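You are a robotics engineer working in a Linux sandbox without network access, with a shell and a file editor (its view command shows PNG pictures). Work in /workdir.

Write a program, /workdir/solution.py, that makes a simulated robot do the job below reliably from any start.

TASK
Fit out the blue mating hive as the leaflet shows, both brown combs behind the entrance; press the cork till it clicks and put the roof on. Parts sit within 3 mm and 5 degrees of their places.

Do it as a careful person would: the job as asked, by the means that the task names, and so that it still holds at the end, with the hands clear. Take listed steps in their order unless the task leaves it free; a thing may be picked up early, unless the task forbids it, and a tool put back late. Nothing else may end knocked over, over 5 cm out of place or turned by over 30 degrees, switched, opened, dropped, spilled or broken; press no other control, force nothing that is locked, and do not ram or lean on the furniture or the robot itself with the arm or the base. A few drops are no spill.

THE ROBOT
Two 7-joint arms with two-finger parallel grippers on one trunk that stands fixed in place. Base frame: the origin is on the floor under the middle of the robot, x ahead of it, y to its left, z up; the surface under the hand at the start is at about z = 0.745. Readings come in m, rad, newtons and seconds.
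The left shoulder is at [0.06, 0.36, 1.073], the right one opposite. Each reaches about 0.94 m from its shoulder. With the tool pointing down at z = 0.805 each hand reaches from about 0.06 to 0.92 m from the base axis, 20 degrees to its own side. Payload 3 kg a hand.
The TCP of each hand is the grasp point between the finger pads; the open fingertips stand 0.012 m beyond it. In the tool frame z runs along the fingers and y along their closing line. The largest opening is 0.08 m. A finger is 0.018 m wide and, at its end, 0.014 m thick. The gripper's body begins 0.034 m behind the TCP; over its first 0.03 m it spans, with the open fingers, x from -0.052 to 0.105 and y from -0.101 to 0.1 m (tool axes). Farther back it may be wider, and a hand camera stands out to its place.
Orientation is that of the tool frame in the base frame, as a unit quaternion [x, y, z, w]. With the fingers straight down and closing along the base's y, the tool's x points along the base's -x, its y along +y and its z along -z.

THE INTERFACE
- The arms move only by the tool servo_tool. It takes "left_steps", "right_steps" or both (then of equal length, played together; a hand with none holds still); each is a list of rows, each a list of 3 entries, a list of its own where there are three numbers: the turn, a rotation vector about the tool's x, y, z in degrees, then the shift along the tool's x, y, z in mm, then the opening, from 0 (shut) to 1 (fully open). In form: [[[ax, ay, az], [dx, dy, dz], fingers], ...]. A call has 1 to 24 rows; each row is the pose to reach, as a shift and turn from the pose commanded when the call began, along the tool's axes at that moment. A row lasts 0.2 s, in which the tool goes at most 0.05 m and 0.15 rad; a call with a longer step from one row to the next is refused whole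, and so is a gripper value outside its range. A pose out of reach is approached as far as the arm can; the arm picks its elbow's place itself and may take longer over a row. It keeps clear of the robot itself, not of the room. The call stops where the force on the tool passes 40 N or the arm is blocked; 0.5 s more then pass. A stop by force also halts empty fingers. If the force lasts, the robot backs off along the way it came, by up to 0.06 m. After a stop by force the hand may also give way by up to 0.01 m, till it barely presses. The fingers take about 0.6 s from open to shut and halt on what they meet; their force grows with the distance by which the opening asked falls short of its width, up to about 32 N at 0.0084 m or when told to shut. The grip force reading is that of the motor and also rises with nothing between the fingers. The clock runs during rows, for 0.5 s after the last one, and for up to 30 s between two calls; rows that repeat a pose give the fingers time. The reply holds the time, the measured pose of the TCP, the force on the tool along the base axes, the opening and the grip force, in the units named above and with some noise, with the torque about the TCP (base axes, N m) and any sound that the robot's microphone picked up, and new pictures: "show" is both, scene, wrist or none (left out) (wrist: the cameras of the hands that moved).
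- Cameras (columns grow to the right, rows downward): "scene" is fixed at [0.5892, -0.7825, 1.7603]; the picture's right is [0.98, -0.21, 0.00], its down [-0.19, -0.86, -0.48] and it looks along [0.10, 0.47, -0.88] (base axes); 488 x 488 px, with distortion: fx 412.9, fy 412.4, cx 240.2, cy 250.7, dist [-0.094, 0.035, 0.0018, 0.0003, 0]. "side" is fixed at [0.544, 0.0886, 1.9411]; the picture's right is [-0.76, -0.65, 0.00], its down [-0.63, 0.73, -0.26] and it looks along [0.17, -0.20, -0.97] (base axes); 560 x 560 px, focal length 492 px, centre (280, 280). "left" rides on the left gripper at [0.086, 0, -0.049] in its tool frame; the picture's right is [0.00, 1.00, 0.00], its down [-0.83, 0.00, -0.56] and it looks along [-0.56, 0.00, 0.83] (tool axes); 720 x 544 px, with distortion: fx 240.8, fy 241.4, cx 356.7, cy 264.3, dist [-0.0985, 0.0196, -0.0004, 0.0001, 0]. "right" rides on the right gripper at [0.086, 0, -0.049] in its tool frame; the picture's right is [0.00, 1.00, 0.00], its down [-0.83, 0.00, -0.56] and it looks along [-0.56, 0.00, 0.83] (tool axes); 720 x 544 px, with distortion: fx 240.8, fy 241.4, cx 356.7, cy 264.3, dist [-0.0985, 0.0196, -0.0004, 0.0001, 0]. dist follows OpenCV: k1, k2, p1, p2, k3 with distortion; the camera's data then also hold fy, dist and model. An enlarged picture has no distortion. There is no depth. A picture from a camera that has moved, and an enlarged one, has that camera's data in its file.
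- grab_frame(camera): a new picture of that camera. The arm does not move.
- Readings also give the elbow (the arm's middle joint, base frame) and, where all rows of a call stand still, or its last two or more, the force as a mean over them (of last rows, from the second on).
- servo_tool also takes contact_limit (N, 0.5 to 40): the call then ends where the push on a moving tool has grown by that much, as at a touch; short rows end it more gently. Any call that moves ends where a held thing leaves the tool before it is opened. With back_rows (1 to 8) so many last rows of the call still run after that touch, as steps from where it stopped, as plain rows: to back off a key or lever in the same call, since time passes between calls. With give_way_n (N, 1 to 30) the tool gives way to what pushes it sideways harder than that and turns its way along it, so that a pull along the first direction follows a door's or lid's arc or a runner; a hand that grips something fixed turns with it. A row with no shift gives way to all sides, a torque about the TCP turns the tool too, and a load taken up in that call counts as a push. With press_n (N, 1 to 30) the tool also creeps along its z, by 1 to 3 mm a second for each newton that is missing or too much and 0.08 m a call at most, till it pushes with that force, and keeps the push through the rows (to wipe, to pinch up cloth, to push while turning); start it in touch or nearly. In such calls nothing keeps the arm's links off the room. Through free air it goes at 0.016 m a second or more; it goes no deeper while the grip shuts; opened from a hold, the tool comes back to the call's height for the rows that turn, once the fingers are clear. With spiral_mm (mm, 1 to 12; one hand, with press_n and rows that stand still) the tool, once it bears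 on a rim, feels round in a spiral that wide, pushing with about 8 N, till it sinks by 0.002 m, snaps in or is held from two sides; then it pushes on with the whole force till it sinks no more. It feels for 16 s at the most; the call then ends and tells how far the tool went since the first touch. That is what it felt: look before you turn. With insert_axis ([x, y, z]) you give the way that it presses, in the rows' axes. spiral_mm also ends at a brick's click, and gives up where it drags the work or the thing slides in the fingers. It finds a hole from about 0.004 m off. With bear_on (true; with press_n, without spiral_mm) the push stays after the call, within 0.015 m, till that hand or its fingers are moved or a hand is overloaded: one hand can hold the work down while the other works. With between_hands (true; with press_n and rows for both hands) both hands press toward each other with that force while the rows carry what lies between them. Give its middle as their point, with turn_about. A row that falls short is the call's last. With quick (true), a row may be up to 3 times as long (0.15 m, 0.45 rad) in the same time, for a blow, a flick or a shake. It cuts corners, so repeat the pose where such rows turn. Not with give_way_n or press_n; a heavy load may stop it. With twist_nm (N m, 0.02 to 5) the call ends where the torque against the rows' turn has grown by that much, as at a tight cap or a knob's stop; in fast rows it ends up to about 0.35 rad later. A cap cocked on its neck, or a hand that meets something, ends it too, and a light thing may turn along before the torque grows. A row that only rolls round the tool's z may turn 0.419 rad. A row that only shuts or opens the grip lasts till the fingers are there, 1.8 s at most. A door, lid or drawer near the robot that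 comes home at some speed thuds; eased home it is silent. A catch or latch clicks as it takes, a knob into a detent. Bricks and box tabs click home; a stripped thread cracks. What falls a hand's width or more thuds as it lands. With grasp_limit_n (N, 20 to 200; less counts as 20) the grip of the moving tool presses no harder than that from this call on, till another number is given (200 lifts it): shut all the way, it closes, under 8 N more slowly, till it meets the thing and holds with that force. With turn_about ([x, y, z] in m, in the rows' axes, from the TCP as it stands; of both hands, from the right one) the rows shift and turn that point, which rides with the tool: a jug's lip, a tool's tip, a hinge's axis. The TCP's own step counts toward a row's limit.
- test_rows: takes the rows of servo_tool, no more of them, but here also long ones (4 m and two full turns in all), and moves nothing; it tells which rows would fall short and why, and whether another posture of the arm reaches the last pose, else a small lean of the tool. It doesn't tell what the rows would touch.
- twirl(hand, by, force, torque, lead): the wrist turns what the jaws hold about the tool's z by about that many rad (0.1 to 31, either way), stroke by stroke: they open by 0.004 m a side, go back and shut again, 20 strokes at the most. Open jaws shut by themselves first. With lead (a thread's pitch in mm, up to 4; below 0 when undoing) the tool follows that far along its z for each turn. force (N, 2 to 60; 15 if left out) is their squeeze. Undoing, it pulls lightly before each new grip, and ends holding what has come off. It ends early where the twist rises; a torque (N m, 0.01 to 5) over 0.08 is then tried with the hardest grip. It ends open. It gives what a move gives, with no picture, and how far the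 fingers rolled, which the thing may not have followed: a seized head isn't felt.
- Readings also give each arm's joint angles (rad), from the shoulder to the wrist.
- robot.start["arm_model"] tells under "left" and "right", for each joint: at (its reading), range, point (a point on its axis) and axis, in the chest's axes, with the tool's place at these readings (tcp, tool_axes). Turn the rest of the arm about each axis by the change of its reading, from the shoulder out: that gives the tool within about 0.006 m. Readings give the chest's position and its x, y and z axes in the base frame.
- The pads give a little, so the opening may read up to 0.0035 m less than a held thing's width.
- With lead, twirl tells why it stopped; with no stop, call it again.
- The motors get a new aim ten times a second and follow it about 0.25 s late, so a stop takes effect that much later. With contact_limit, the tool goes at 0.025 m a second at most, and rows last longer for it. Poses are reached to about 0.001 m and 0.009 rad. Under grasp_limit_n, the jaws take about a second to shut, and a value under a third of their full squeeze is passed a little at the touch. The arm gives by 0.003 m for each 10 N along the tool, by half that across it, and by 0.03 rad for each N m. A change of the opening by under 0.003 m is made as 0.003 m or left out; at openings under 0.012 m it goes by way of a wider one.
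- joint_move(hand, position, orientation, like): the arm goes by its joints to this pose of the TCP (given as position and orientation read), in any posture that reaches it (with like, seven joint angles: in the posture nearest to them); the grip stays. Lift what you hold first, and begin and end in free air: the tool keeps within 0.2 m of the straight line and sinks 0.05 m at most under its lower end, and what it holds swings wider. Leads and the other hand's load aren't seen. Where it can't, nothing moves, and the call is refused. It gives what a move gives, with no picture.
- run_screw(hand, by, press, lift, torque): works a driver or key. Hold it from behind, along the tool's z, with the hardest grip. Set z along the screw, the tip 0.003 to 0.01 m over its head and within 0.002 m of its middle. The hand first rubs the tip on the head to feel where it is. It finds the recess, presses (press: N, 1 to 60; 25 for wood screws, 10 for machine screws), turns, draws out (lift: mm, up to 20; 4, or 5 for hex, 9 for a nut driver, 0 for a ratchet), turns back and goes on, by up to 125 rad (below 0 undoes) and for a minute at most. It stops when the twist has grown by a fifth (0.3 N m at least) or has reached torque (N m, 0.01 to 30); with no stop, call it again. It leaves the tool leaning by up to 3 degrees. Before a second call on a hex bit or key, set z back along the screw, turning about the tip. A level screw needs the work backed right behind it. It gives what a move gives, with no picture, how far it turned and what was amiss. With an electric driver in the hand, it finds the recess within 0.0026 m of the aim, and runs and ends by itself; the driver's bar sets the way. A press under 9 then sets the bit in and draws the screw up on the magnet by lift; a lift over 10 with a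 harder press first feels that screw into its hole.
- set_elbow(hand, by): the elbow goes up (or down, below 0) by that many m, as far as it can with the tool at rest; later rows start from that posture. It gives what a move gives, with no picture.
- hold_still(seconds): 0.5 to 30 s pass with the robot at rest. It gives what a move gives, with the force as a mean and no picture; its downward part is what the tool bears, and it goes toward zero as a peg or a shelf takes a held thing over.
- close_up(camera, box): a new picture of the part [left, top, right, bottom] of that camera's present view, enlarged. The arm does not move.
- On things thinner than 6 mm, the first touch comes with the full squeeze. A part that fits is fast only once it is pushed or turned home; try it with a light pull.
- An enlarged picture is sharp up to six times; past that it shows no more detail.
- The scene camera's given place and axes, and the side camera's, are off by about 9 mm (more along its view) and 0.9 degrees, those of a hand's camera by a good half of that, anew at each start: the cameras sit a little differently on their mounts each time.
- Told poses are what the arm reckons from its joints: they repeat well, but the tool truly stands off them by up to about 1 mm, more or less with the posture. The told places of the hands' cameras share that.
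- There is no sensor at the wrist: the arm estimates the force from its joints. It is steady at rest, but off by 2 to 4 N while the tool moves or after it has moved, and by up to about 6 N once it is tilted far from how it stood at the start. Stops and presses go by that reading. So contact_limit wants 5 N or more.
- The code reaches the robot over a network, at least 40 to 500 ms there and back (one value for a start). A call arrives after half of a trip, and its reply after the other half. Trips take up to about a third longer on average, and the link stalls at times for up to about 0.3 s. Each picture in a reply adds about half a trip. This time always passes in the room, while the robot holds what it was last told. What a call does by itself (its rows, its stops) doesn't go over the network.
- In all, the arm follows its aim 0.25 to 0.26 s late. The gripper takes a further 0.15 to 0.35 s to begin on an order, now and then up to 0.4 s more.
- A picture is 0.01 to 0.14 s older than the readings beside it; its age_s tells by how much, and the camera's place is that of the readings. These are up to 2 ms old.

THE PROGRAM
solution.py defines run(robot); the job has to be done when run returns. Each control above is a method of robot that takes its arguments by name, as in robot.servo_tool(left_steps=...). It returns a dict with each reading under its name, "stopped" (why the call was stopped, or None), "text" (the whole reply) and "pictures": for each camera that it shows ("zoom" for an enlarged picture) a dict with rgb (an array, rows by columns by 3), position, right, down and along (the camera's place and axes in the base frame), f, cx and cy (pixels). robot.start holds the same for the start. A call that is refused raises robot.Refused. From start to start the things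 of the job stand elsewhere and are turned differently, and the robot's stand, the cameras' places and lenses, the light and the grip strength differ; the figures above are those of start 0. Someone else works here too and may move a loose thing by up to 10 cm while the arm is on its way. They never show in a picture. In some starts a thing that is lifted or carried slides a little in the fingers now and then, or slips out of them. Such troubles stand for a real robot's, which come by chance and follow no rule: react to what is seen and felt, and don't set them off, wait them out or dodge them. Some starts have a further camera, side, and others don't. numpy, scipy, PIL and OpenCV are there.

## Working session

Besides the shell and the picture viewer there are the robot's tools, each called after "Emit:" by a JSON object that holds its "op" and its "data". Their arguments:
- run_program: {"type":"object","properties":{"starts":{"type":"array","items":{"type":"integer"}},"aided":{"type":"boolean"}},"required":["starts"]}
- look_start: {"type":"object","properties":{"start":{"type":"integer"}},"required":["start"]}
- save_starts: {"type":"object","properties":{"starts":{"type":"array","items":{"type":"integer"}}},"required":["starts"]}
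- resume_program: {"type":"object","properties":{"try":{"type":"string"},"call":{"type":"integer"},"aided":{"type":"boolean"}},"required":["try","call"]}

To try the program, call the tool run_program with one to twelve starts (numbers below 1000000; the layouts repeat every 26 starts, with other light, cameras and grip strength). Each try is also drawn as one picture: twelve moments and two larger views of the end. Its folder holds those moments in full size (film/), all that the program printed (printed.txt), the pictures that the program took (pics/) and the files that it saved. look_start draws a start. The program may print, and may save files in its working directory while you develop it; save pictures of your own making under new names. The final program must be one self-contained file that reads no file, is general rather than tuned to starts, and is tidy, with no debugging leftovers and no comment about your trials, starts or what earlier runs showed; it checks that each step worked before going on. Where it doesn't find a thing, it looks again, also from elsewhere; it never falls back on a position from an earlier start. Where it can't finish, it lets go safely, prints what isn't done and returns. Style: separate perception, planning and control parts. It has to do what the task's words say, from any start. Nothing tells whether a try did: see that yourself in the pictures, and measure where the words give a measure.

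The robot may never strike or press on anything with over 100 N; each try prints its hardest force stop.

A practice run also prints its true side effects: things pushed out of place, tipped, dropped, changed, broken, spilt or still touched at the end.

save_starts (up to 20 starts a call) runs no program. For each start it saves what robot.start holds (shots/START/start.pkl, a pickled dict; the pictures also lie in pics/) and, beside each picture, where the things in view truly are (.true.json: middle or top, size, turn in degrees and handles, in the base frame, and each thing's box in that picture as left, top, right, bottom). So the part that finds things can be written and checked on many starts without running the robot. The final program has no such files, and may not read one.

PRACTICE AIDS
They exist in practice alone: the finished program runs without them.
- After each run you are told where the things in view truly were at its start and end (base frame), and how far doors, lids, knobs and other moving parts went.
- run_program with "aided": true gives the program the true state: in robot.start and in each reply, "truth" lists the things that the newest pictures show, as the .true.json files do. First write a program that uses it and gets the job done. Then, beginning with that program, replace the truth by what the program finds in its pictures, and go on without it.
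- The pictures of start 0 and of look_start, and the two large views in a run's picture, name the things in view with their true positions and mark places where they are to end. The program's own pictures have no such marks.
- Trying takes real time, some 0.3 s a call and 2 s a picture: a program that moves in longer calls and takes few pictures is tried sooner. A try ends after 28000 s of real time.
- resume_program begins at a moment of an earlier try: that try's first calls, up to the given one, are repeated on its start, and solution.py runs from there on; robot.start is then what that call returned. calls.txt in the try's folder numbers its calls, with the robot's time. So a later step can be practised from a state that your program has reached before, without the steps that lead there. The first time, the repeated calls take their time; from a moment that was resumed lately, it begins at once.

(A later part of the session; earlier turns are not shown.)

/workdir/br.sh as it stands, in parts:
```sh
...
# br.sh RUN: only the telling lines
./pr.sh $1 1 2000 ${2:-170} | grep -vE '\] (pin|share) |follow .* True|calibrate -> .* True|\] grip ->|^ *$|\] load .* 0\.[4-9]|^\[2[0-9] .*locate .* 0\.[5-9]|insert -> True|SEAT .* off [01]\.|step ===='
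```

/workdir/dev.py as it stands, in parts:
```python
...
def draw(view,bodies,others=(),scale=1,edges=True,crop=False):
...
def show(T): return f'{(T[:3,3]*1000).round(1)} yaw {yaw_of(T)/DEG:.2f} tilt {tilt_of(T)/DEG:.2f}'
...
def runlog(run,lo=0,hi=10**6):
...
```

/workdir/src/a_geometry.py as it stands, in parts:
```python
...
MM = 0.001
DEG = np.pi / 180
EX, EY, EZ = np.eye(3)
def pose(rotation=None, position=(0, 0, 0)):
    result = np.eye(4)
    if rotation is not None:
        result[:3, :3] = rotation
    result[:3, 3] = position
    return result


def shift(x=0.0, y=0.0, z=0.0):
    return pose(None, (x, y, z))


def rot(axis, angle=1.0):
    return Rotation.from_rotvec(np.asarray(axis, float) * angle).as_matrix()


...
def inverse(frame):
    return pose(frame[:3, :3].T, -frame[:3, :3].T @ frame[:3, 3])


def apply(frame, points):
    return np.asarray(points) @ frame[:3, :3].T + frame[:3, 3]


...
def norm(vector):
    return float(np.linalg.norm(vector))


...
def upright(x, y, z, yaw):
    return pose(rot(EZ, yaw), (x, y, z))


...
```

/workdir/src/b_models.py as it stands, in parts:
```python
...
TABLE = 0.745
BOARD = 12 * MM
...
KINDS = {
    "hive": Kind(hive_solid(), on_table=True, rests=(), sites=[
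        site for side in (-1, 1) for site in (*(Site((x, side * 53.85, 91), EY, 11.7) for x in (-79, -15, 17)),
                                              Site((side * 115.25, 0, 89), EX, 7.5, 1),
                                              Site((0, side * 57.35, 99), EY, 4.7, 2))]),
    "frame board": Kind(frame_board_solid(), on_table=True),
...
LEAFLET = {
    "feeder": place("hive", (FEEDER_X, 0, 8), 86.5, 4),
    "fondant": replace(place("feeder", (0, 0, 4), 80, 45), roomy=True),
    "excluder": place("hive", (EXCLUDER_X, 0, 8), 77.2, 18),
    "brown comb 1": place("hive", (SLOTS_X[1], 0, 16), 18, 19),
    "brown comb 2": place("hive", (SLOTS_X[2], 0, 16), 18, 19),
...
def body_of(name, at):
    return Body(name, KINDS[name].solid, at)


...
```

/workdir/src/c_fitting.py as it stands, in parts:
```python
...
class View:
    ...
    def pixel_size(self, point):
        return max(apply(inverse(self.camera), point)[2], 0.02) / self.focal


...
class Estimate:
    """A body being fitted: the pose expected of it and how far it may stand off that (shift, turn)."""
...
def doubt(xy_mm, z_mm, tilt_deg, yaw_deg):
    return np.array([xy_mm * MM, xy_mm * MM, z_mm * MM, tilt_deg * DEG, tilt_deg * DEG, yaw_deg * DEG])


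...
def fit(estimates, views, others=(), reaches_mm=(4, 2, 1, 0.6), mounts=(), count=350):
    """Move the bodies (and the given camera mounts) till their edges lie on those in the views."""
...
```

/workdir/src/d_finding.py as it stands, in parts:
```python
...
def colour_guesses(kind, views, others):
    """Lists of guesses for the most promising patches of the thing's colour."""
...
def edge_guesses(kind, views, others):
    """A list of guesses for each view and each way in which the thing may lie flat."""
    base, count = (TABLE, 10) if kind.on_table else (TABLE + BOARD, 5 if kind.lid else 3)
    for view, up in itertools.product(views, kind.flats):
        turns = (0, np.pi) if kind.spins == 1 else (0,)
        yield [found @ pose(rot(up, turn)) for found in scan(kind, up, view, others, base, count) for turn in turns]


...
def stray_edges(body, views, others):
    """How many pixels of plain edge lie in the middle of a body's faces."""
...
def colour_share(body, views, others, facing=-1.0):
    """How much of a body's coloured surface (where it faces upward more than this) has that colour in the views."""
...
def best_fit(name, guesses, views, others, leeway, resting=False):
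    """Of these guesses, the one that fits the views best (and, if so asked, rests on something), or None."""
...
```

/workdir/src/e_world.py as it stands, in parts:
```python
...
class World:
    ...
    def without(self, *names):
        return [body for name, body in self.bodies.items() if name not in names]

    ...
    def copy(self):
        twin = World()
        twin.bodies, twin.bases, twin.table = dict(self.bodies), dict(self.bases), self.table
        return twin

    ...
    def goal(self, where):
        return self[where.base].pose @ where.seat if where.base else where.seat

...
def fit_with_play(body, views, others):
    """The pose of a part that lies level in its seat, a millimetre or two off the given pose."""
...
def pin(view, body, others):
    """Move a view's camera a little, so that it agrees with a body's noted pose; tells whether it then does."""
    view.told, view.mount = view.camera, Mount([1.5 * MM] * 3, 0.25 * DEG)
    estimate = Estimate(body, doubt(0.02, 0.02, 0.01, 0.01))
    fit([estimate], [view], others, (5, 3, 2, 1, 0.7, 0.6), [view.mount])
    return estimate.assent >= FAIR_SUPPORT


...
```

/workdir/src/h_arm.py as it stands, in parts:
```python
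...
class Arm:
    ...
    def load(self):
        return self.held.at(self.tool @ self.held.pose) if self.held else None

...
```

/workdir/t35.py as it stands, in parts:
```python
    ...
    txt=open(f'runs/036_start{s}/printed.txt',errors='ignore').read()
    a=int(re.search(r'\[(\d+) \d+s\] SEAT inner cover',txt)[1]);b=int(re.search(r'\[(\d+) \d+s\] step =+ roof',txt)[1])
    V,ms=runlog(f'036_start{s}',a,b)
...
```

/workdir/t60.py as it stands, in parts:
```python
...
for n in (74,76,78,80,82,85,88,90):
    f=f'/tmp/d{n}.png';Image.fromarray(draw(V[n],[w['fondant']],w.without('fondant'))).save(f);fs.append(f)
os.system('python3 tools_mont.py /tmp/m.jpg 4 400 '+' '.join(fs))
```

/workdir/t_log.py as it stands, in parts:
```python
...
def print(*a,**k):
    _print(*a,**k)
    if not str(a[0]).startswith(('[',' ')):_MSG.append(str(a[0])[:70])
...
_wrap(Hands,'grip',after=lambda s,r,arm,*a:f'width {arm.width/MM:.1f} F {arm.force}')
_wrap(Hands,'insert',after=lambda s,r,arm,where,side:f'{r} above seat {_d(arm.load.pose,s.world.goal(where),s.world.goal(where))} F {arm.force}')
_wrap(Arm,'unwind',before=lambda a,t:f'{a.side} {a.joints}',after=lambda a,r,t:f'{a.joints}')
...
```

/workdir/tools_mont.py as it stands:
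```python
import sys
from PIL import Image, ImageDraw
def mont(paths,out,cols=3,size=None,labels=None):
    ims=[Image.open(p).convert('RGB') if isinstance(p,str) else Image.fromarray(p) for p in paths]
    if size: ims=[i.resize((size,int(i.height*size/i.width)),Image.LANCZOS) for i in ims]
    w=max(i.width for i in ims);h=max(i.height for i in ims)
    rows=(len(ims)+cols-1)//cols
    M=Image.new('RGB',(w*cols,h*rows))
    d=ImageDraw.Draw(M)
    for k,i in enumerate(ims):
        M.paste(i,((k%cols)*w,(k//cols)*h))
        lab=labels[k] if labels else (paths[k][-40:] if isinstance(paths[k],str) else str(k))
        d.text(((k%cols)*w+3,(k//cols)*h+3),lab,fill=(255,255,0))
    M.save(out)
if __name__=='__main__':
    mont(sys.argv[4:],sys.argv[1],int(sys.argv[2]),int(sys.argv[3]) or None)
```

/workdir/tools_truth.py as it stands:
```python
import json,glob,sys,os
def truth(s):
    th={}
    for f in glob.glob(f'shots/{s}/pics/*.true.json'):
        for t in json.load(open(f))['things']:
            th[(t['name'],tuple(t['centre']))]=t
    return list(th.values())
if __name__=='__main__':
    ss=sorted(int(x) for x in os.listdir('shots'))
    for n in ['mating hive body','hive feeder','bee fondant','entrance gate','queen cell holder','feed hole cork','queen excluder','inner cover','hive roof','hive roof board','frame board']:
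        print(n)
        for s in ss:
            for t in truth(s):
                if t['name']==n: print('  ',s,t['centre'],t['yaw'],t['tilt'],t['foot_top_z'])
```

```bash
cd /workdir; echo cover inserts; for d in runs/045* runs/043* runs/040*; do awk '/=========== inner cover/{f=1} /=========== cell holder/{f=0} f&&/insert ->|SEAT/' $d/printed.txt | sed -E 's/^\[[0-9]+ [0-9]+s\] //; s/insert -> //; s/above seat //; s/SEAT inner cover//' | tr '\n' ' ' | cut -c1-170 | sed "s|^|${d: -2} |"; echo; done | grep -v '^$'; echo roof; for d in runs/045* runs/043*; do awk '/=========== roof/{f=1} f&&/insert ->/' $d/printed.txt | sed -E 's/^\[[0-9]+ [0-9]+s\] //; s/insert -> //; s/above seat //' | tr '\n' ' ' | cut -c1-120; echo; done| grep -v '^$'; echo; grep -n -i -m3 -A1 "joint_move" runs/045_start86/calls.txt | cut -c1-500;  grep -i "refus" runs/045_start86/calls.txt | head -2 | cut -c1-600; echo; head -20 runs/045_start88/printed.txt | cut -c1-110; grep -n "locate roof \|locate fondant 0.[4-9].*-4[67]" runs/045_start88/printed.txt | head
```

```text
cover inserts
87 True [-0.6 -0.4  0.1] [-0.1  0.2 -0. ] F [ 0.7  0.1 -1.6]  0.68/461 off 1.5mm 0.2deg [-1.5  0.1 -0. ] [0.  0.  0.2]  
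88 True [0.4 0.9 0. ] [ 0.2  0.3 -0. ] F [-0.8  0.2 -0.3]  0.84/425 off 0.3mm 0.5deg [-0.3 -0.2 -0. ] [-0.   0.  -0.5]  
89 True [-0.4  1.4 -0.3] [0.  0.  0.4] F [-0.2 -0.4 -0.1]  0.86/553 off 1.5mm 0.4deg [-0.2 -0.  -1.5] [0.1 0.1 0.4]  
90 True [0.6 0.2 0.6] [ 0.   0.3 -0.3] F [ 0.5  0.4 -1.8]  0.81/433 off 1.1mm 1.3deg [-1.2  0.4 -0.1] [ 1.   0.7 -0.3]  
91 True [0.6 0.3 0.9] [-0.2  0.  -0.1] F [ 0.5 -0.3 -0.4]  0.87/554 off 2.0mm 0.2deg [-0.8 -0.  -1.8] [-0.1  0.1 -0.1]  
92 True [-0.9 -0.3 -0. ] [ 0.2 -0.2  0.4] F [ 1.4 -0.5 -1.5]  0.66/441 off 0.4mm 0.6deg [ 0.3 -0.2 -0. ] [0.  0.  0.6]  
94 True [-1.2 -0.3  0.4] [0.1 0.1 0.3] F [-0.9 -1.2 -2.3]  0.86/435 off 0.7mm 2.3deg [-0.5 -0.1  0.5] [2.  0.9 0.4]  
95 True [ 0.5 -0.5  2.1] [ 0.1 -0.6  0.2] F [-1.3  0.6  2.9]  0.71/465 off 1.6mm 0.0deg [ 1.1 -1.2  0. ] [-0.  0. -0.]  
96 True [ 1.1 -0.5  0.5] [ 0.1 -0.2  0. ] F [-2.1 -0.7  0.2]  0.68/467 off 1.2mm 0.1deg [ 0.5  1.1 -0. ] [ 0.   0.  -0.1]  
97 True [1.2 1.2 0.1] [ 0.1 -0.2 -0.3] F [ 0.3 -0.2 -0.2]  0.82/536 off 1.7mm 0.3deg [-0.4  0.4 -1.6] [-0.   0.1 -0.3]  
74 True [ 0.8 -0.3  0.3] [0.1 0.2 0.4] F [-2.3 -0.7 -0.2]  0.77/434 off 0.6mm 0.4deg [-0.5 -0.3 -0. ] [-0.   0.   0.4]  
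75 True [-1.6  0.7  0.1] [ 0.   0.1 -0.1] F [-2.  -2.3  0. ]  0.83/487 off 2.0mm 1.4deg [-0.8 -1.7  0.2] [ 1.1  0.8 -0.3]  
76 False [-1.4  0.2 10.9] [-0.3 -0.2 -0.2] F [-0.9  0.2 -0.5] True [-1.6 -0.2  0.6] [0.  0.1 0. ] F [ 0.4 -0.3  0. ]  0.81/492 off 1.3mm 0.2deg [-1.1  0.7 -0. ] [ 0.   0.  -
77 True [0.4 0.7 0.8] [ 0.2 -0.1  0. ] F [ 2.  -1.6 -1.1]  0.85/537 off 1.7mm 0.1deg [-0.5  0.  -1.6] [ 0.1  0.1 -0.1]  
78 True [-0.6 -0.9  0.4] [-0.2 -0.2 -0. ] F [ 0.1 -0.3  0. ]  0.68/466 off 1.6mm 0.1deg [ 1.  -1.2 -0. ] [-0.  -0.  -0.1]  
79 True [ 0.3  0.7 -0.2] [ 0.1 -0.  -0.3] F [-0.1 -0.2  0.5]  0.92/435 off 1.4mm 0.4deg [ 0.3 -0.  -1.3] [-0.3  0.  -0.3]  
80 True [-0.9  0.   0.3] [-0.2  0.3  0.3] F [ 2.  -1.4  0. ]  0.85/437 off 1.4mm 0.2deg [-1.3  0.4 -0. ] [0.  0.  0.1]  
81 True [-0.3  0.8 -0. ] [ 0.2 -0.   0.1] F [-1.3  0.9 -1.2]  0.80/473 off 0.2mm 0.1deg [ 0.1 -0.1 -0. ] [-0.  0. -0.]  
82 True [-0.4 -0.4  0.2] [0.1 0.4 0.1] F [ 4.9 -2.3  1.8]  0.67/439 off 1.2mm 0.1deg [-1.2 -0.2  0. ] [ 0.   0.  -0.1]  
83 True [ 1.  -0.5 -0.4] [ 0.2 -0.4 -0.3] F [ 0.3 -0.3 -0.5]  0.67/500 off 1.6mm 0.2deg [ 1.6  0.1 -0. ] [-0.  -0.  -0.2]  
84 True [0.1 0.5 0. ] [ 0.  -0.2  0.2] F [-0.1 -0.6  0.4]  0.74/433 off 1.3mm 0.7deg [-1.3  0.1 -0. ] [-0.   0.   0.7]  
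85 True [-0.3 -0.4  0.3] [-0.3 -0.1 -0.4] F [ 1.9  0.1 -0.8]  0.91/434 off 1.4mm 0.2deg [-0.3 -0.1 -1.4] [ 0.1  0.  -0.1]  
62 True [ 0.6 -0.7 -0.1] [ 0.2 -0.2 -0.1] F [-1.5  1.6 -0.9]  0.86/419 off 0.2mm 1.5deg [-0.2  0.4 -0.1] [1.4 0.5 0.2]  
63 True [ 1.2 -0.   0.2] [-0.  -0.1  0.1] F [-2.   1.7  2.3]  0.79/446 off 0.5mm 0.3deg [-0.2  0.5 -0. ] [ 0.   0.  -0.3]  
64 True [-1.2  0.   0.4] [-0.1  0.3 -0.2] F [0.4 0.6 0.6]  0.68/463 off 1.0mm 0.4deg [-1.  -0.3 -0. ] [-0.   0.  -0.4]  
65 True [ 0.3 -0.4  0.3] [ 0.   0.3 -0.1] F [-1.3  0.8  0.7]  0.87/528 off 1.9mm 0.2deg [-0.7  0.1 -1.8] [ 0.1  0.1 -0.1]  
67 True [-1.8 -0.5  1.3] [ 0.1 -0.1 -0.3] F [ 0.2 -0.2 -0.3]  0.71/436 off 1.5mm 0.3deg [-1.4 -0.6 -0. ] [ 0.   0.  -0.3]  
68 True [0.7 0.4 0.6] [-0.  -0.1 -0.3] F [ 1.1  0.3 -1. ]  0.81/481 off 2.0mm 0.9deg [-1.7 -0.7  1.2] [-0.1  0.9 -0.3]  
69 True [ 0.9 -0.6 -0.1] [-0.3 -0.1  0. ] F [-1.  -1.1 -2.4]  0.62/476 off 0.8mm 0.1deg [ 0.4 -0.7 -0. ] [ 0.  -0.  -0.1]  
70 False [ 0.2  1.3 11.1] [ 0.2 -0.1 -0.4] F [-0.5  0.5 -2.4] False [ 1.1  1.2 11.5] [ 0.  -0.1  0. ] F [ 0.1 -0.4 -1.9] False [ 1.6  2.3 10.4] [ 0.1 -0.1  0.1] F [ 0.6 -0.4
71 True [ 1.1  0.9 -0.1] [ 0.4 -0.1  0.1] F [ 1.1  0.9 -0.7]  0.68/534 off 0.5mm 0.7deg [-0.3 -0.4 -0. ] [0.  0.  0.7]  
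72 True [-0.8 -0.4  0.8] [0.  0.1 0.2] F [-0.2  0.4  1.4]  0.84/550 off 0.8mm 1.2deg [-0.6  0.3 -0.6] [ 0.8  0.9 -0.1]  
73 True [-1.8 -0.2 -0.1] [-0.3 -0.1 -0.3] F [-1.3  0.6 -0.8]  0.76/439 off 1.0mm 0.6deg [-0.8 -0.5 -0. ] [-0.   0.  -0.6]  
roof
True [1.4 0.2 0.4] [0.1 0.2 0.2] F [-2.8  0.2 -2.7] 
True [-0.   0.6  0.2] [-0.   0.2  0.3] F [ 0.1  3.5 -2.7] 
True [-0.7  0.7  0.4] [0.  0.1 0. ] F [-0.1  1.4 -1. ] 
True [ 0.4 -0.3  0.8] [ 0.  -0.1 -0. ] F [ 0.4 -1.  -2.3] 
True [ 1.3 -2.   0.3] [-0.2  0.2 -0.1] F [-2.8 -0.6 -4.2] 
True [-0.4  0.2  0.4] [-0.2 -0.2  0.1] F [-1.9  0.2 -1.1] 
True [-1.5 -0.  -0.1] [0.1 0.1 0. ] F [-1.5  0.8 -0.7] 
True [ 2.1 -0.1  0.1] [-0.3 -0.1 -0.4] F [-1.6  0.  -0.9] 
True [-0.4  0.7  0.8] [-0.4  0.1  0.3] F [-0.4  0.7 -3.7] 
True [0.1 0.5 1. ] [ 0.2 -0.   0.5] F [-0.8 -1.1 -1.2] 
True [ 1.2 -0.3  0.8] [ 0.1 -0.   0.4] F [ 0.4 -1.3 -1. ] 
True [ 0.9  0.2 -0.5] [ 0.2 -0.1 -0.2] F [ 0.4 -2.  -1.8] 
True [-1.3  0.5  0.2] [-0.1 -0.1  0.1] F [-1.6  0.  -1. ] 
True [0.7 0.4 0. ] [0.1 0.  0.1] F [-1.4 -0.1 -1.1] 
True [-0.3  0.5 -0.1] [-0.3 -0.   0. ] F [ 0.  -1.4 -3. ] 
True [0.2 0.3 0.9] [-0.1  0.2  0.4] F [0.2 3.2 1.7] 
True [-0.5  0.2  0.9] [-0.2 -0.3 -0. ] F [ 0.4  1.4 -4.1] 
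True [-0.9  0.  -0.1] [ 0.1 -0.2 -0.1] F [ 3.  -1.8 -0.2] 
True [-0.  -1.1  0.2] [0.3 0.  0.1] F [-0.7 -0.4  0.1] 
True [0.9 0.9 0.8] [ 0.1  0.1 -0.1] F [ 0.4 -0.4 -0.4] 
True [-0.5 -0.9  0.3] [-0.1 -0.1  0. ] F [-0.1  1.  -2.5] 


[17 89s] calibrate -> right True [3.2 0.2 8.2] [ 0.26 -0.04 -0.33]
[24 136s] calibrate -> left True [-0.8  1.9 -4.8] [0.21 0.2  0.17]
[24 178s] locate frame board 0.56  [ 780. -445.  790.] yaw -90 
[24 214s] locate feeder 0.74  [ 706. -580.  800.] yaw 143 
[24 271s] locate fondant 0.00    
[24 273s] locate gate 0.74 frame board [ 663. -362.  782.] yaw -90 
[24 274s] locate cell holder 0.86 frame board [ 735. -390.  785.] yaw -90 
[24 275s] locate cork 0.77 frame board [ 735. -336.  794.] yaw -90 
[24 288s] locate excluder 0.60 frame board [ 845. -332.  799.] yaw -90 
[24 319s] locate yellow frame 1 0.42 frame board [ 845. -427.  805.] yaw -90 
[24 351s] locate yellow frame 2 0.00    
[24 383s] locate yellow frame 3 0.00    
[24 388s] locate brown comb 1 0.71 frame board [ 845. -383.  805.] yaw -90 
[24 392s] locate brown comb 2 0.65 frame board [ 846. -555.  804.] yaw -90 
[24 409s] locate roof 0.83  [953. 226. 785.] yaw 71 
[24 435s] locate inner cover 0.80  [689. 267. 766.] yaw -125 
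[24 456s] locate roof board 0.60  [842. 268. 751.] yaw 87 
[24 598s] step =========== feeder [ 0.6  0.7 -0.1] [-0.5  0.2  0. ]
[24 599s] from_table -> r c=0.1 w=3 tcp=[24, 0, 78] lean=0 hd=53 to hive lean=0 hd=-8
[26 627s] follow feeder True 0.53/360 a0.53 [ 0.9 -0.6 -0.2] [-0.2 -0.3 -0.2] 
15:[24 409s] locate roof 0.83  [953. 226. 785.] yaw 71 
17:[24 456s] locate roof board 0.60  [842. 268. 751.] yaw 87 
141:[299 2622s] locate fondant 0.67  [ 703. -475.  791.] yaw 80 
142:[303 2638s] locate fondant 0.78  [ 703. -474.  791.] yaw 80 
321:[586 3599s] locate roof 0.88  [831. 244. 787.] yaw 71 
```

```bash
cd /workdir; sed -n 186,302p src/d_finding.py; sed -n 60,90p dev.py; python3 - <<'EOF'
import pickle,numpy as np
np.set_printoptions(suppress=True,precision=2,linewidth=150)
J=pickle.load(open('/workdir/runs/045_start86/joints.pkl','rb'))
for n,name,t,arms in J:
    if 222<=n<=236: print(n,name,np.array(arms[1][0]),np.array(arms[1][2]))
S=pickle.load(open('/workdir/runs/045_start86/snaps.pkl','rb'));print(np.array(S['gate']['start']['arm_model']['right']['range']).T)
EOF
```

```text
    return [item for rank in itertools.zip_longest(*lists) for item in rank if item is not None]


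def offset_of(name, at, goal):
    """How far a thing stands off a pose: the way of its middle, and the angle."""
    kind = KINDS[name]
    way = norm(apply(at, kind.solid.centre) - apply(goal, kind.solid.centre))
    if kind.spins == ROUND:
        return way, tilt_of(inverse(at) @ goal)
    return way, min(angle_between(at, twin) for twin in twins_of(name, goal))


def alike(name, first, second, way=5 * MM, angle=12 * DEG):
    return all(np.less(offset_of(name, first, second), (way, angle)))


def least_gap(points, bodies):
    """How near these points come to the table or the bodies; below zero where they sink in."""
    gaps = [body.solid.gaps(apply(inverse(body.pose), points), 30 * MM).min() for body in bodies]
    return min([points[..., 2].min() - TABLE, *gaps])


def clearance(body, others):
    return least_gap(apply(body.pose, body.solid.skin(body.solid.radius / 8)),
                     [other for other in others if other.name != body.name])


def trespasses(body, others):
    """Whether a thing that stands on the bare table would stand in another such thing."""
    footprint = apply(body.pose, body.solid.skin(body.solid.radius / 8) * (1, 1, 0) + 4 * MM * EZ)
    standing = [kind.solid for kind in KINDS.values() if kind.on_table]
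    return body.solid in standing and least_gap(
        footprint, [other for other in others if other.solid in standing and other.name != body.name]) < -3 * MM


def stray_edges(body, views, others):
    """How many pixels of plain edge lie in the middle of a body's faces."""
    total = 0.0
    for view in views:
        corners = view.project(body.corners)
        near = np.all((view.edges[0] > corners.min(0)) & (view.edges[0] < corners.max(0)), axis=1)
        pixels, tangents, plainness = (values[near] for values in view.edges)
        sides = (view.hits(pixels + across * tangents[:, ::-1] * (-1, 1), body, others) for across in (-3, 3))
        lengths, normals, _, owners = map(np.array, zip(*sides))
        own = (owners == 0).all(0) & (normals.prod(0).sum(1) > 0.99)
        total += plainness[own][np.ptp(lengths[:, own], axis=0) < 8 * MM].sum()
    return total


def colour_share(body, views, others, facing=-1.0):
    """How much of a body's coloured surface (where it faces upward more than this) has that colour in the views."""
    colour, values = KINDS[body.name].colour, []
    for view in views if colour else ():
        pixels = view.project(apply(body.pose, body.solid.skin(body.solid.radius / 5)))
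        pixels = pixels[view.inside(pixels)]
        _, normal, material, owner = view.hits(pixels, body, others)
        shown = (owner == 0) & (normal[:, 2] > facing) & (material == colour)
        if shown.any():
            values += list(likeness(colour, view.sample(view.smooth, pixels[shown])))
    return sum(values) / (len(values) + 2)


def best_fit(name, guesses, views, others, leeway, resting=False):
    """Of these guesses, the one that fits the views best (and, if so asked, rests on something), or None."""
    def merit(estimate):
        gap = clearance(estimate.body, others) if resting else 0
        unrest = max(max(-gap, gap - BOARD * KINDS[name].lid) - 2.5 * MM, 0)
        tint = colour_share(estimate.body, views, others) if resting else 1
        unrest += 10 * MM * trespasses(estimate.body, others)
        return estimate.found_worth * estimate.support ** 3 * np.exp(-unrest / (4 * MM)) * (0.1 + tint) ** 2

    taken = [other.pose for other in others if other.solid is KINDS[name].solid and other.name != name]
    estimates = [Estimate(body_of(name, guess), leeway) for guess in guesses]
    widest = float(np.clip(KINDS[name].solid.radius / MM / 8, 4, 12))
    for most, reaches, count in ((45, (widest, 0.6 * widest, 2), 80), (6, (0.6 * widest, 3, 1.5, 0.8), 150),
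                                 (2, (3, 1.5, 0.8, 0.6), 300)):
        chosen = []
        for estimate in estimates:
            if len(chosen) < most and not any(alike(name, estimate.body.pose, e.body.pose) for e in chosen):
                chosen.append(estimate)
        for estimate in chosen:
            fit([estimate], views, others, reaches, count=count)
            if resting and KINDS[name].plain:
                marks = stray_edges(estimate.body, views, others) / (estimate.found_worth + 1)
                estimate.found_worth *= ramp(marks, 6, 2)
        free = [e for e in chosen if not any(alike(name, e.body.pose, other, 12 * MM, 0.5) for other in taken)]
        estimates = sorted(free, key=merit, reverse=True)
    if resting and len(estimates) == 2 and norm(estimates[0].body.middle - estimates[1].body.middle) < 10 * MM:
        first, second = (stray_edges(estimate.body, views, others) for estimate in estimates)
        if merit(estimates[1]) > merit(estimates[0]) * (1 - 0.5 * ramp(first - second, 0, 700)):
            return estimates[1]
    return estimates[0] if estimates else None


def tumbled(name, at):
    """The poses that a squat thing could be mistaken for: turned over about the middle of its most telling part."""
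    kind = KINDS[name]
    size, pivot = kind.solid.high - kind.solid.low, kind.solid.centre
    if kind.spins == ROUND:
        pivot = coloured_points(kind).mean(0) if kind.colour else pivot
        turns = [at[:3, :3].T @ rot(EZ, yaw) @ align(up, EZ) for up in (EZ, -EZ, *kind.rests)
                 for yaw in np.arange(12 if abs(up[2]) < 0.9 else 1) * np.pi / 6]
    else:
        turns = Rotation.create_group("O").as_matrix()
        turns = turns[np.abs(np.abs(turns) @ size - size).max(1) < 13 * MM]
    return [at @ pose(turn, pivot) @ shift(*-pivot) for turn in turns]


def recognise(name, views, others, hints=()):
    """The best fit of a thing anywhere in these views, or None."""
    kind = KINDS[name]
    leeway = doubt(20, 0.2, 0.1, 10) if kind.on_table else doubt(20, 10, 15, 15)
    guesses = interleaved([hints, *edge_guesses(kind, views, others), *colour_guesses(kind, views, others)])
    best = best_fit(name, guesses, views, others, leeway, resting=not kind.on_table)
    if best and not (kind.on_table or kind.lid):
        best = best_fit(name, [best.body.pose, *tumbled(name, best.body.pose)], views, others, leeway, resting=True)
    return best
def upright_truth(s,name):
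    return [upright(*t['centre'],t['yaw']*DEG)@shift(*-KINDS[name].solid.centre) for t in true_of(s,name) if t['tilt']<5]
def known(s):
    return {n:body_of(n,T) for n,T in pickle.load(open(f'v/w{s}.pkl','rb')).items()}

def at_mm(x,y,z): return shift(x*MM,y*MM,z*MM)
class FakeRobot:
    def __init__(s,n): s.start=pickle.load(open(f'shots/{n}/start.pkl','rb'))
def fake_arms(n):
    r=FakeRobot(n);return [Arm(r,h) for h in('left','right')]
def showleg(l):
    if l is None: return 'NONE'
    t=l.start@l.grasp.hold
    return f'{l.arm.side[0]} c={l.cost:.1f} w={l.grasp.width/MM:.0f} tcp={(l.grasp.hold[:3,3]/MM).round().astype(int).tolist()} lean={lean_of(t)/DEG:.0f} hd={heading_of(t)/DEG:.0f} -> {l.where.base}'
def why(arm,name,at,relief,drop):
    G=grasps_of(KINDS[name]);tw=twins_of(name,at);T=(tw[:,None]@np.array([g.hold for g in G])).reshape(-1,4,4);G=G*len(tw)
    idx=np.flatnonzero(lean_of(T)<MOST_LEAN);rows=[]
    if not len(idx):print('no lean');return
    hi=T[idx].copy();hi[:,2,3]=CARRY_LEVEL;ok=arm.chain.reaches(T[idx]);okh=arm.chain.reaches(hi)
    for i,a,b in zip(idx,ok,okh):
        g=G[i];f=relief.rise(T[i:i+1],finger_solid(round(g.opening/MM)).skin(3*MM),1)[0]+.5*MM;p=relief.rise(T[i:i+1],PALM.skin(11*MM),5)[0]+1.5*MM
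        rows.append((max(f,p)+(not a)*.05+(not b)*.02,f'w{g.width/MM:.0f} tcp={(g.hold[:3,3]/MM).round().astype(int).tolist()} lean {lean_of(T[i])/DEG:.0f} hd {heading_of(T[i])/DEG:.0f} finger {f/MM:.1f} palm {p/MM:.1f} ik {a} {b}'))
    print(name,arm.side,len(idx),'span %.3f'%arm.chain.span(at[:3,3]));[print('    ',r[1]) for r in sorted(rows)[:3]]
def runlog(run,lo=0,hi=10**6):
    L=pickle.load(open(glob.glob(f'runs/{run}*/log.pkl')[0],'rb'));out={}
    for l in [l for l in L if lo<=l['n']<=hi]:
        l['rgb']=cv2.imdecode(l['rgb'],cv2.IMREAD_UNCHANGED);out[l['n']]=l
    last={l['side']:l['mount'] for l in L};ms={}
    for h in last: ms[h]=Mount((4*MM,4*MM,8*MM),.6*DEG);ms[h].error=last[h].copy()
    V={}
    for n,l in out.items():
223 servo_tool [ 0.59 -0.39  0.89] [ 0.16  0.24 -0.21  2.28  0.09  0.63 -0.06]
225 servo_tool [ 0.65 -0.43  0.89] [-0.16  0.37  0.05  2.06 -0.03  0.71 -2.13]
227 servo_tool [ 0.6  -0.39  0.9 ] [-0.33  0.25  0.43  2.39  1.36 -0.07 -1.17]
229 servo_tool [ 0.6  -0.39  0.79] [ 0.09  0.53 -0.05  2.13  2.32  0.09 -2.09]
231 servo_tool [ 0.62 -0.39  0.77] [ 0.1   0.62 -0.06  2.05  2.36  0.09 -2.13]
232 servo_tool [ 0.62 -0.39  0.77] [ 0.1   0.62 -0.06  2.05  2.36  0.09 -2.13]
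233 servo_tool [ 0.62 -0.39  0.9 ] [-0.78  0.51  0.94  2.14  1.88 -0.36 -1.87]
234 servo_tool [ 0.66 -0.42  0.9 ] [-0.59  0.69  0.64  1.61  2.69 -0.57 -2.94]
235 servo_tool [ 0.66 -0.42  0.92] [-0.52  0.64  0.52  1.61  2.86 -0.56 -3.07]
236 servo_tool [ 0.66 -0.42  0.92] [-0.52  0.64  0.53  1.6   2.85 -0.57 -3.07]
[[-2.86 -1.73 -2.86  0.1  -2.86 -0.58 -3.65]
 [ 2.86  1.73  2.86  3.04  2.86  3.12  2.08]]
```

```bash
cd /workdir; export OMP_NUM_THREADS=1 OPENBLAS_NUM_THREADS=1; cat > t70.py <<'EOF'
from dev import *
V,ms=runlog('045_start88',0,56);ns=list(V);print(ns)
w=V[ns[-1]].world;T=upright(.703,-.474,TABLE+BOARD,80*DEG);fs=[]
ov=[n for n in ns if n>44]
for group in (ns[:5],ov[-5:]):
    vs=[V[n] for n in group];o=w.without('fondant')
    e=best_fit('fondant',[T],vs,o,doubt(20,10,15,15),True);print(group,show(e.body.pose),f'{e.support:.2f} {e.found_worth:.0f}/{e.expected_worth:.0f} share',colour_share(e.body,vs,o),'stray',stray_edges(e.body,vs,o))
    for nm,G in (('edge',edge_guesses(KINDS['fondant'],vs,o)),('col',colour_guesses(KINDS['fondant'],vs,o))):
        print(nm,[(len(g),[k for k,t in enumerate(g) if norm(body_of('fondant',t).middle-e.body.middle)<15*MM][:3]) for g in G])
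for n in ov[-5:]:
    f=f'/tmp/d{n}.png';Image.fromarray(draw(V[n],[body_of('fondant',T)],o)).save(f);fs.append(f)
os.system('python3 tools_mont.py /tmp/m.jpg 3 520 '+' '.join(fs))
EOF
cat > t71.py <<'EOF'
from dev import *
def rim_guesses(seat):
    out=[]
    for axis,half,other in ((EY,113,EX),(EX,53.5,EY)):
        for s in(-1,1):
            p=-s*other*half*MM;a=5.5/(2*half)
            R=rot(np.cross(other*s,EZ),a)
            out.append(seat@shift(*(s*other*2.5*MM))@pose(R,p)@shift(*-p))
    return out
for s in sys.argv[1:]:
    run='045_start'+s;S=pickle.load(open(f'runs/{run}/snaps.pkl','rb'));lo=S['cell holder']['n'];V,ms=runlog(run,lo,lo+12)
    top=V[lo];w=top.world.copy();side=[v for n,v in V.items() if n>lo and v.pixel_size(w['hive'].middle)>0 and apply(inverse(v.camera),w['hive'].middle)[2]>.3 and 'cell holder' not in v.world.bodies][:1]
    for v in side: pin(v,w['hive'],w.without('hive'))
    seat=w.goal(LEAFLET['inner cover']);o=w.without('inner cover')
    for nm,vs in(('top',[top]),('side',side),('both',[top]+side)):
        if not vs: continue
        a=fit_with_play(body_of('inner cover',seat),vs,o);r=[]
        for g in rim_guesses(seat):
            e=Estimate(body_of('inner cover',g),doubt(1.5,.05,.05,1.5));fit([e],vs,o,(2,1.5,1,.6,.5));r.append(e)
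        print(s,nm,f'seated {a.support:.2f}/{a.expected_worth:.0f}','rim',' '.join(f'{e.support:.2f}' for e in r),flush=True)
EOF
(timeout 170 python3 t70.py > /tmp/t70.txt 2>&1 &) ; timeout 170 python3 t71.py 95 87 90 94 96 97; sleep 5; cat /tmp/t70.txt
```

```text
95 top seated 0.67/464 rim 0.29 0.38 0.63 0.36
95 side seated 0.42/444 rim 0.34 0.82 0.53 0.42
95 both seated 0.49/921 rim 0.33 0.63 0.53 0.39
87 top seated 0.66/461 rim 0.57 0.35 0.29 0.29
87 side seated 0.79/475 rim 0.35 0.36 0.40 0.42
87 both seated 0.47/940 rim 0.43 0.32 0.34 0.30
90 top seated 0.71/434 rim 0.70 0.39 0.25 0.45
90 both seated 0.71/434 rim 0.70 0.39 0.25 0.45
94 top seated 0.78/434 rim 0.73 0.46 0.40 0.20
94 both seated 0.78/434 rim 0.73 0.46 0.40 0.20
96 top seated 0.61/472 rim 0.41 0.40 0.31 0.45
96 both seated 0.61/472 rim 0.41 0.40 0.31 0.45
97 top seated 0.80/538 rim 0.40 0.60 0.51 0.61
97 side seated 0.66/426 rim 0.35 0.31 0.42 0.40
97 both seated 0.71/970 rim 0.31 0.46 0.30 0.53
[2, 4, 7, 9, 11, 13, 15, 17, 20, 22, 24, 26, 28, 35, 37, 43, 45, 48, 51, 53, 55]
[2, 4, 7, 9, 11] [ 703.4 -473.8  758.3] yaw 80.35 tilt 0.56 0.57 201/343 share 0.35753557 stray 8.057115
edge [(3, []), (3, []), (3, []), (3, []), (3, [])]
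col [(8, []), (8, []), (4, []), (4, []), (4, []), (4, []), (2, []), (2, []), (1, []), (1, [])]
[45, 48, 51, 53, 55] [ 703.  -474.3  758.3] yaw 80.34 tilt 0.38 0.66 234/343 share 0.45857504 stray 11.199135
edge [(3, []), (3, []), (3, []), (3, []), (3, [])]
col [(8, []), (8, []), (4, []), (4, []), (4, []), (4, []), (2, []), (2, []), (1, []), (1, [])]
```

View /tmp/m.jpg

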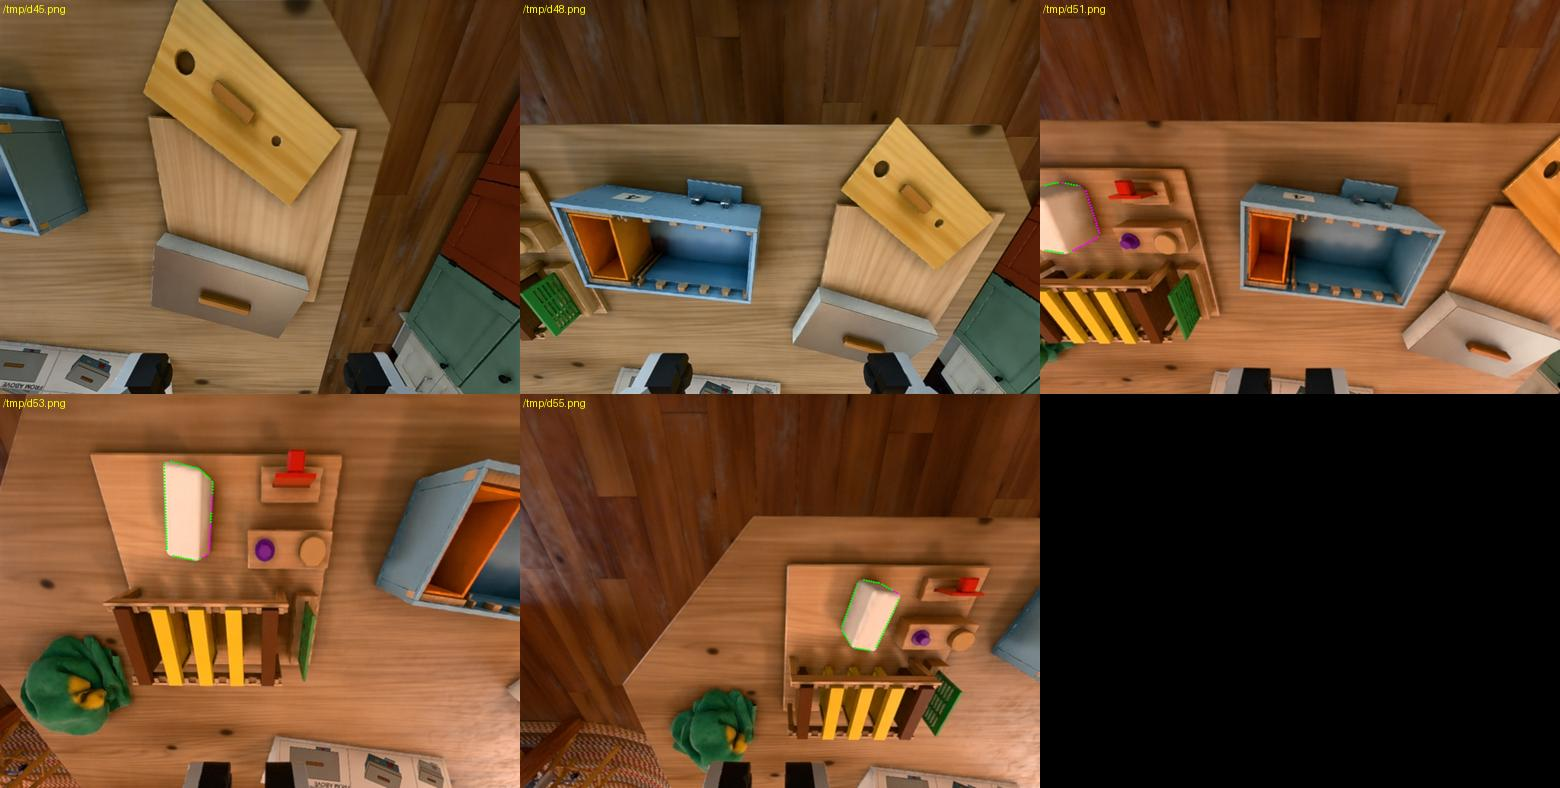

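```bash
cd /workdir; sed -n 1,186p src/d_finding.py
```

```text
# ======================================================================================
# Perception, part 2: guessing where a thing is, and picking the guess that fits
# ======================================================================================

WORK_AREA = np.array([[0.42, -0.9], [1.1, 0.55]])
DIRECTIONS = 12


def in_work_area(point):
    return np.all((point[:2] > WORK_AREA[0]) & (point[:2] < WORK_AREA[1]))


def set_down(solid, at, level):
    return moved(at, EZ * (level - apply(at, solid.points)[:, 2].min()))


@functools.lru_cache(maxsize=None)
def level_edges(solid, up):
    """For a solid lying with this direction up: its pose, points on the rims of its top faces, their directions."""
    lying = set_down(solid, pose(align(up, EZ)), 0)
    normals = solid.edge_normals @ lying[:3, :3].T
    rims = (normals[..., 2].max(1) > 0.999) & (normals[..., 2].min(1) < 0.99)
    ends, outward = apply(lying, solid.points[solid.edge_ends[rims]]), unit(normals[rims].sum(1) * (1, 1, 0))
    lengths = np.linalg.norm(ends[:, 1] - ends[:, 0], axis=1)
    along = (np.arange(140) + 0.5) / 140 * lengths.sum()
    edge = np.searchsorted(np.cumsum(lengths), along)
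    share = (np.cumsum(lengths)[edge] - along) / lengths[edge]
    points, outward = ends[edge, 0] + share[:, None] * (ends[edge, 1] - ends[edge, 0]), outward[edge]
    beside = points + 0.3 * MM * np.array([EZ - outward, outward + 0.03 * EZ])
    bare = (solid.gaps(apply(inverse(lying), beside), MM) > 0).all(0)
    return lying, points[bare], np.arctan2(outward[bare, 0], -outward[bare, 1])


def edge_evidence(view, hidden, level, corner, shape, step):
    """A plan of the edges in a view, one layer for each direction, as if they all lay at this level."""
    pixels, tangents, plainness = view.edges
    points = view.on_level(pixels, level)
    way = view.on_level(pixels + tangents, level) - points
    layers = np.arctan2(way[:, 1], way[:, 0]) / np.pi * DIRECTIONS
    cells = np.rint((points[:, :2] - corner) / step).astype(int)
    inside = np.all((cells >= 0) & (cells < shape), axis=1) & ~hidden[tuple(pixels.astype(int).T[::-1])]
    evidence = np.zeros((DIRECTIONS, *shape), np.float32)
    for rounded in (np.floor, np.ceil):
        index = (rounded(layers[inside]).astype(int) % DIRECTIONS, *cells[inside].T)
        np.maximum.at(evidence, index, plainness[inside])
    wide = np.array([cv2.blur(cv2.dilate(layer, np.ones((3, 3))), (3, 3)) for layer in evidence])
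    return wide - 0.8 * np.array([cv2.blur(layer, (11, 11)) for layer in wide])


def scan(kind, up, view, others, base, count):
    """Poses on a level base at which the rims of the thing's top faces lie on edges of the picture."""
    lying, points, angles = level_edges(kind.solid, tuple(up))
    radius = np.linalg.norm(points[:, :2], axis=1).max()
    step = float(np.clip(radius / 22, 1.5 * MM, 4 * MM))
    seen = view.on_level(np.array(list(itertools.product(*zip((0, 0), view.size)))), base)[:, :2]
    low, high = np.clip(seen.min(0), *WORK_AREA), np.clip(seen.max(0), *WORK_AREA)
    rim, shape = int(radius / step) + 2, ((high - low) / step).astype(int) + 1
    levels = np.round(points[:, 2] / step) * step
    hidden = view.covered(others, lambda _, corners: corners[:, 2].max() > base + levels.max())
    evidence = {level: edge_evidence(view, hidden, base + level, low - rim * step, shape + 2 * rim, step)
                for level in set(levels)}
    spins = kind.spins if abs(up[2]) > 0.9 else 1
    yaws = np.arange(0, 2 * np.pi / spins, 1.5 * step / radius) if spins < ROUND else [0.0]
    scores = np.zeros((len(yaws), *shape), np.float32)
    for score, yaw in zip(scores, yaws):
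        cells = np.rint(points @ rot(EZ, yaw).T / step).astype(int) + rim
        layers = np.rint((angles + yaw) / np.pi * DIRECTIONS).astype(int) % DIRECTIONS
        for (x, y, _), layer, level in zip(cells, layers, levels):
            score += evidence[level][layer, x:x + shape[0], y:y + shape[1]]
    peaks = np.argwhere(scores == ndimage.maximum_filter(scores, 7, mode=("wrap", "nearest", "nearest")))
    peaks = peaks[np.argsort(-scores[tuple(peaks.T)])[:count]]
    return [upright(*(low + step * np.array([x, y])), base, yaws[k]) @ lying for k, x, y in peaks]


@dataclass(eq=False)
class Blob:
    """A patch of a thing's colour in a view."""
    view: View
    rim: np.ndarray
    promise: float = 0.0    # how pure, compact and well sized it is, and how it stands out

    def spot(self, height=TABLE + 30 * MM):
        return self.view.on_level((self.rim.min(0) + self.rim.max(0)) / 2, height)

    def gap(self, other):
        """How near the lines of sight to two patches pass each other, over the table."""
        heights = TABLE + np.arange(0, 0.13, 0.01)[:, None]
        return np.linalg.norm(self.spot(heights) - other.spot(heights), axis=1).min()

    def tangent_planes(self):
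        """Planes through the camera that touch the patch all round: outward normals and offsets."""
        angles = np.arange(16) * np.pi / 8
        ways = np.column_stack([np.cos(angles), np.sin(angles)])
        tips = self.rim[(self.rim @ ways.T).argmax(0)]
        extents = ((tips - self.view.centre) * ways).sum(1) + 0.5
        normals = unit(np.column_stack([ways, -extents / self.view.focal])) @ self.view.camera[:3, :3].T
        normals = normals[self.view.inside(tips, 2) | (self.view.inside(tips, 2).sum() < 6)]
        return normals, normals @ self.view.camera[:3, 3]


@functools.lru_cache(maxsize=None)
def coloured_points(kind):
    return np.vstack([piece.points for piece in kind.solid.pieces if piece.material == kind.colour])


def purity(like, contour):
    """The mean likeness inside a contour, and in a ring round it."""
    low = np.maximum(contour.min((0, 1)) - 9, 0)
    part = like[tuple(map(slice, low[::-1], contour.max((0, 1))[::-1] + 10))]
    inside = cv2.fillPoly(np.zeros(part.shape, np.uint8), [contour - low], 1)
    ring = cv2.dilate(inside, np.ones((17, 17))) > cv2.dilate(inside, np.ones((7, 7)))
    return part[inside > 0].mean(), part[ring].sum() / max(ring.sum(), 1)


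def blobs(kind, view, others):
    """The patches of the thing's colour that are about its size and aren't known things."""
    like, found = likeness(kind.colour, view.smooth), []
    explained = view.covered(others, lambda piece, _: piece.material == kind.colour)
    across = 2 * np.linalg.norm(coloured_points(kind) - coloured_points(kind).mean(0), axis=1).max()
    for strictness in (0.97, 0.85, 0.5):
        mask = ((like > strictness) & ~explained).astype(np.uint8)
        for operation, size in ((cv2.MORPH_CLOSE, 3), (cv2.MORPH_OPEN, 5)):
            mask = cv2.morphologyEx(mask, operation, np.ones((size, size)))
        for contour in cv2.findContours(mask, cv2.RETR_EXTERNAL, cv2.CHAIN_APPROX_SIMPLE)[0]:
            blob, area = Blob(view, contour[:, 0] + 0.5), cv2.contourArea(contour)
            spot = blob.spot()
            size = np.sqrt(area) * view.pixel_size(spot) / across
            if 0.2 < size < 1.4 and in_work_area(spot):
                inside, around = purity(like, contour)
                compactness = area / cv2.contourArea(cv2.convexHull(contour))
                blob.promise = (inside - around) * (inside * compactness) ** 2 * np.exp(-2 * np.log(size / 0.62) ** 2)
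                found.append(blob)
    return found


@functools.lru_cache(maxsize=None)
def orientations(spins):
    """Rotations about 20 degrees apart that cover all the ways in which a thing can lie."""
    ups = [rot(EZ, azimuth) @ rot(EY, polar) @ EZ for polar in np.arange(9) * np.pi / 8
           for azimuth in np.arange(0, 2 * np.pi / spins - 1e-6, np.pi / 2 / max(round(4 * np.sin(polar)), 1e-6))]
    return np.array([rot(EZ, yaw) @ align(up, EZ) for up in ups for yaw in np.arange(18) * np.pi / 9])


def poses_from_blobs(kind, patches, count):
    """Two lists of poses at which the thing's coloured part fills these patches: lying square, and lying any way."""
    normals, offsets = (np.concatenate(part) for part in zip(*(patch.tangent_planes() for patch in patches)))
    turns = orientations(kind.spins)
    room = offsets - (coloured_points(kind) @ turns.transpose(0, 2, 1) @ normals.T).max(1)
    lowest = (turns[:, 2] @ kind.solid.points.T).min(1)
    normals, room = np.vstack([normals, EZ]), np.column_stack([room, TABLE + BOARD / 2 - lowest])
    weights, scale = np.ones_like(room), 0.04 * kind.solid.radius + 0.5 * MM
    for _ in range(4):
        weights[:, -1] = 0.1
        weighted = normals.T * weights[:, None]
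        places = np.linalg.solve(weighted @ normals, weighted @ room[..., None])[..., 0]
        beyond = (places @ normals.T - room) / scale
        weights = 1 / (1 + np.where(beyond > 0, beyond, beyond / 2) ** 2)
    costs = np.log1p(beyond ** 2).sum(1) + np.maximum(TABLE - places[:, 2] - lowest, 0) / (2 * MM)
    order = np.argsort(costs)
    square = order[np.abs(turns[order, 2]).max(1) > 0.99]
    return [[pose(turns[k], places[k]) for k in ranked[:count]] for ranked in (square, order)]


def colour_guesses(kind, views, others):
    """Lists of guesses for the most promising patches of the thing's colour."""
    found = [blobs(kind, view, others) for view in views] if kind.colour else []
    ranked = sorted(itertools.chain(*found), key=lambda blob: -blob.promise)
    for rank in range(4):
        if ranked:
            same = [blob for blob in ranked if ranked[0].gap(blob) < 0.7 * kind.solid.radius]
            partners = list({blob.view: blob for blob in reversed(same)}.values())
            for patches in [partners, same[:1]][:min(len(partners), 2)]:
                yield from poses_from_blobs(kind, patches, 8 >> rank)
            ranked = [blob for blob in ranked if blob not in same]


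def edge_guesses(kind, views, others):
    """A list of guesses for each view and each way in which the thing may lie flat."""
    base, count = (TABLE, 10) if kind.on_table else (TABLE + BOARD, 5 if kind.lid else 3)
    for view, up in itertools.product(views, kind.flats):
        turns = (0, np.pi) if kind.spins == 1 else (0,)
        yield [found @ pose(rot(up, turn)) for found in scan(kind, up, view, others, base, count) for turn in turns]


def interleaved(lists):
    return [item for rank in itertools.zip_longest(*lists) for item in rank if item is not None]
```

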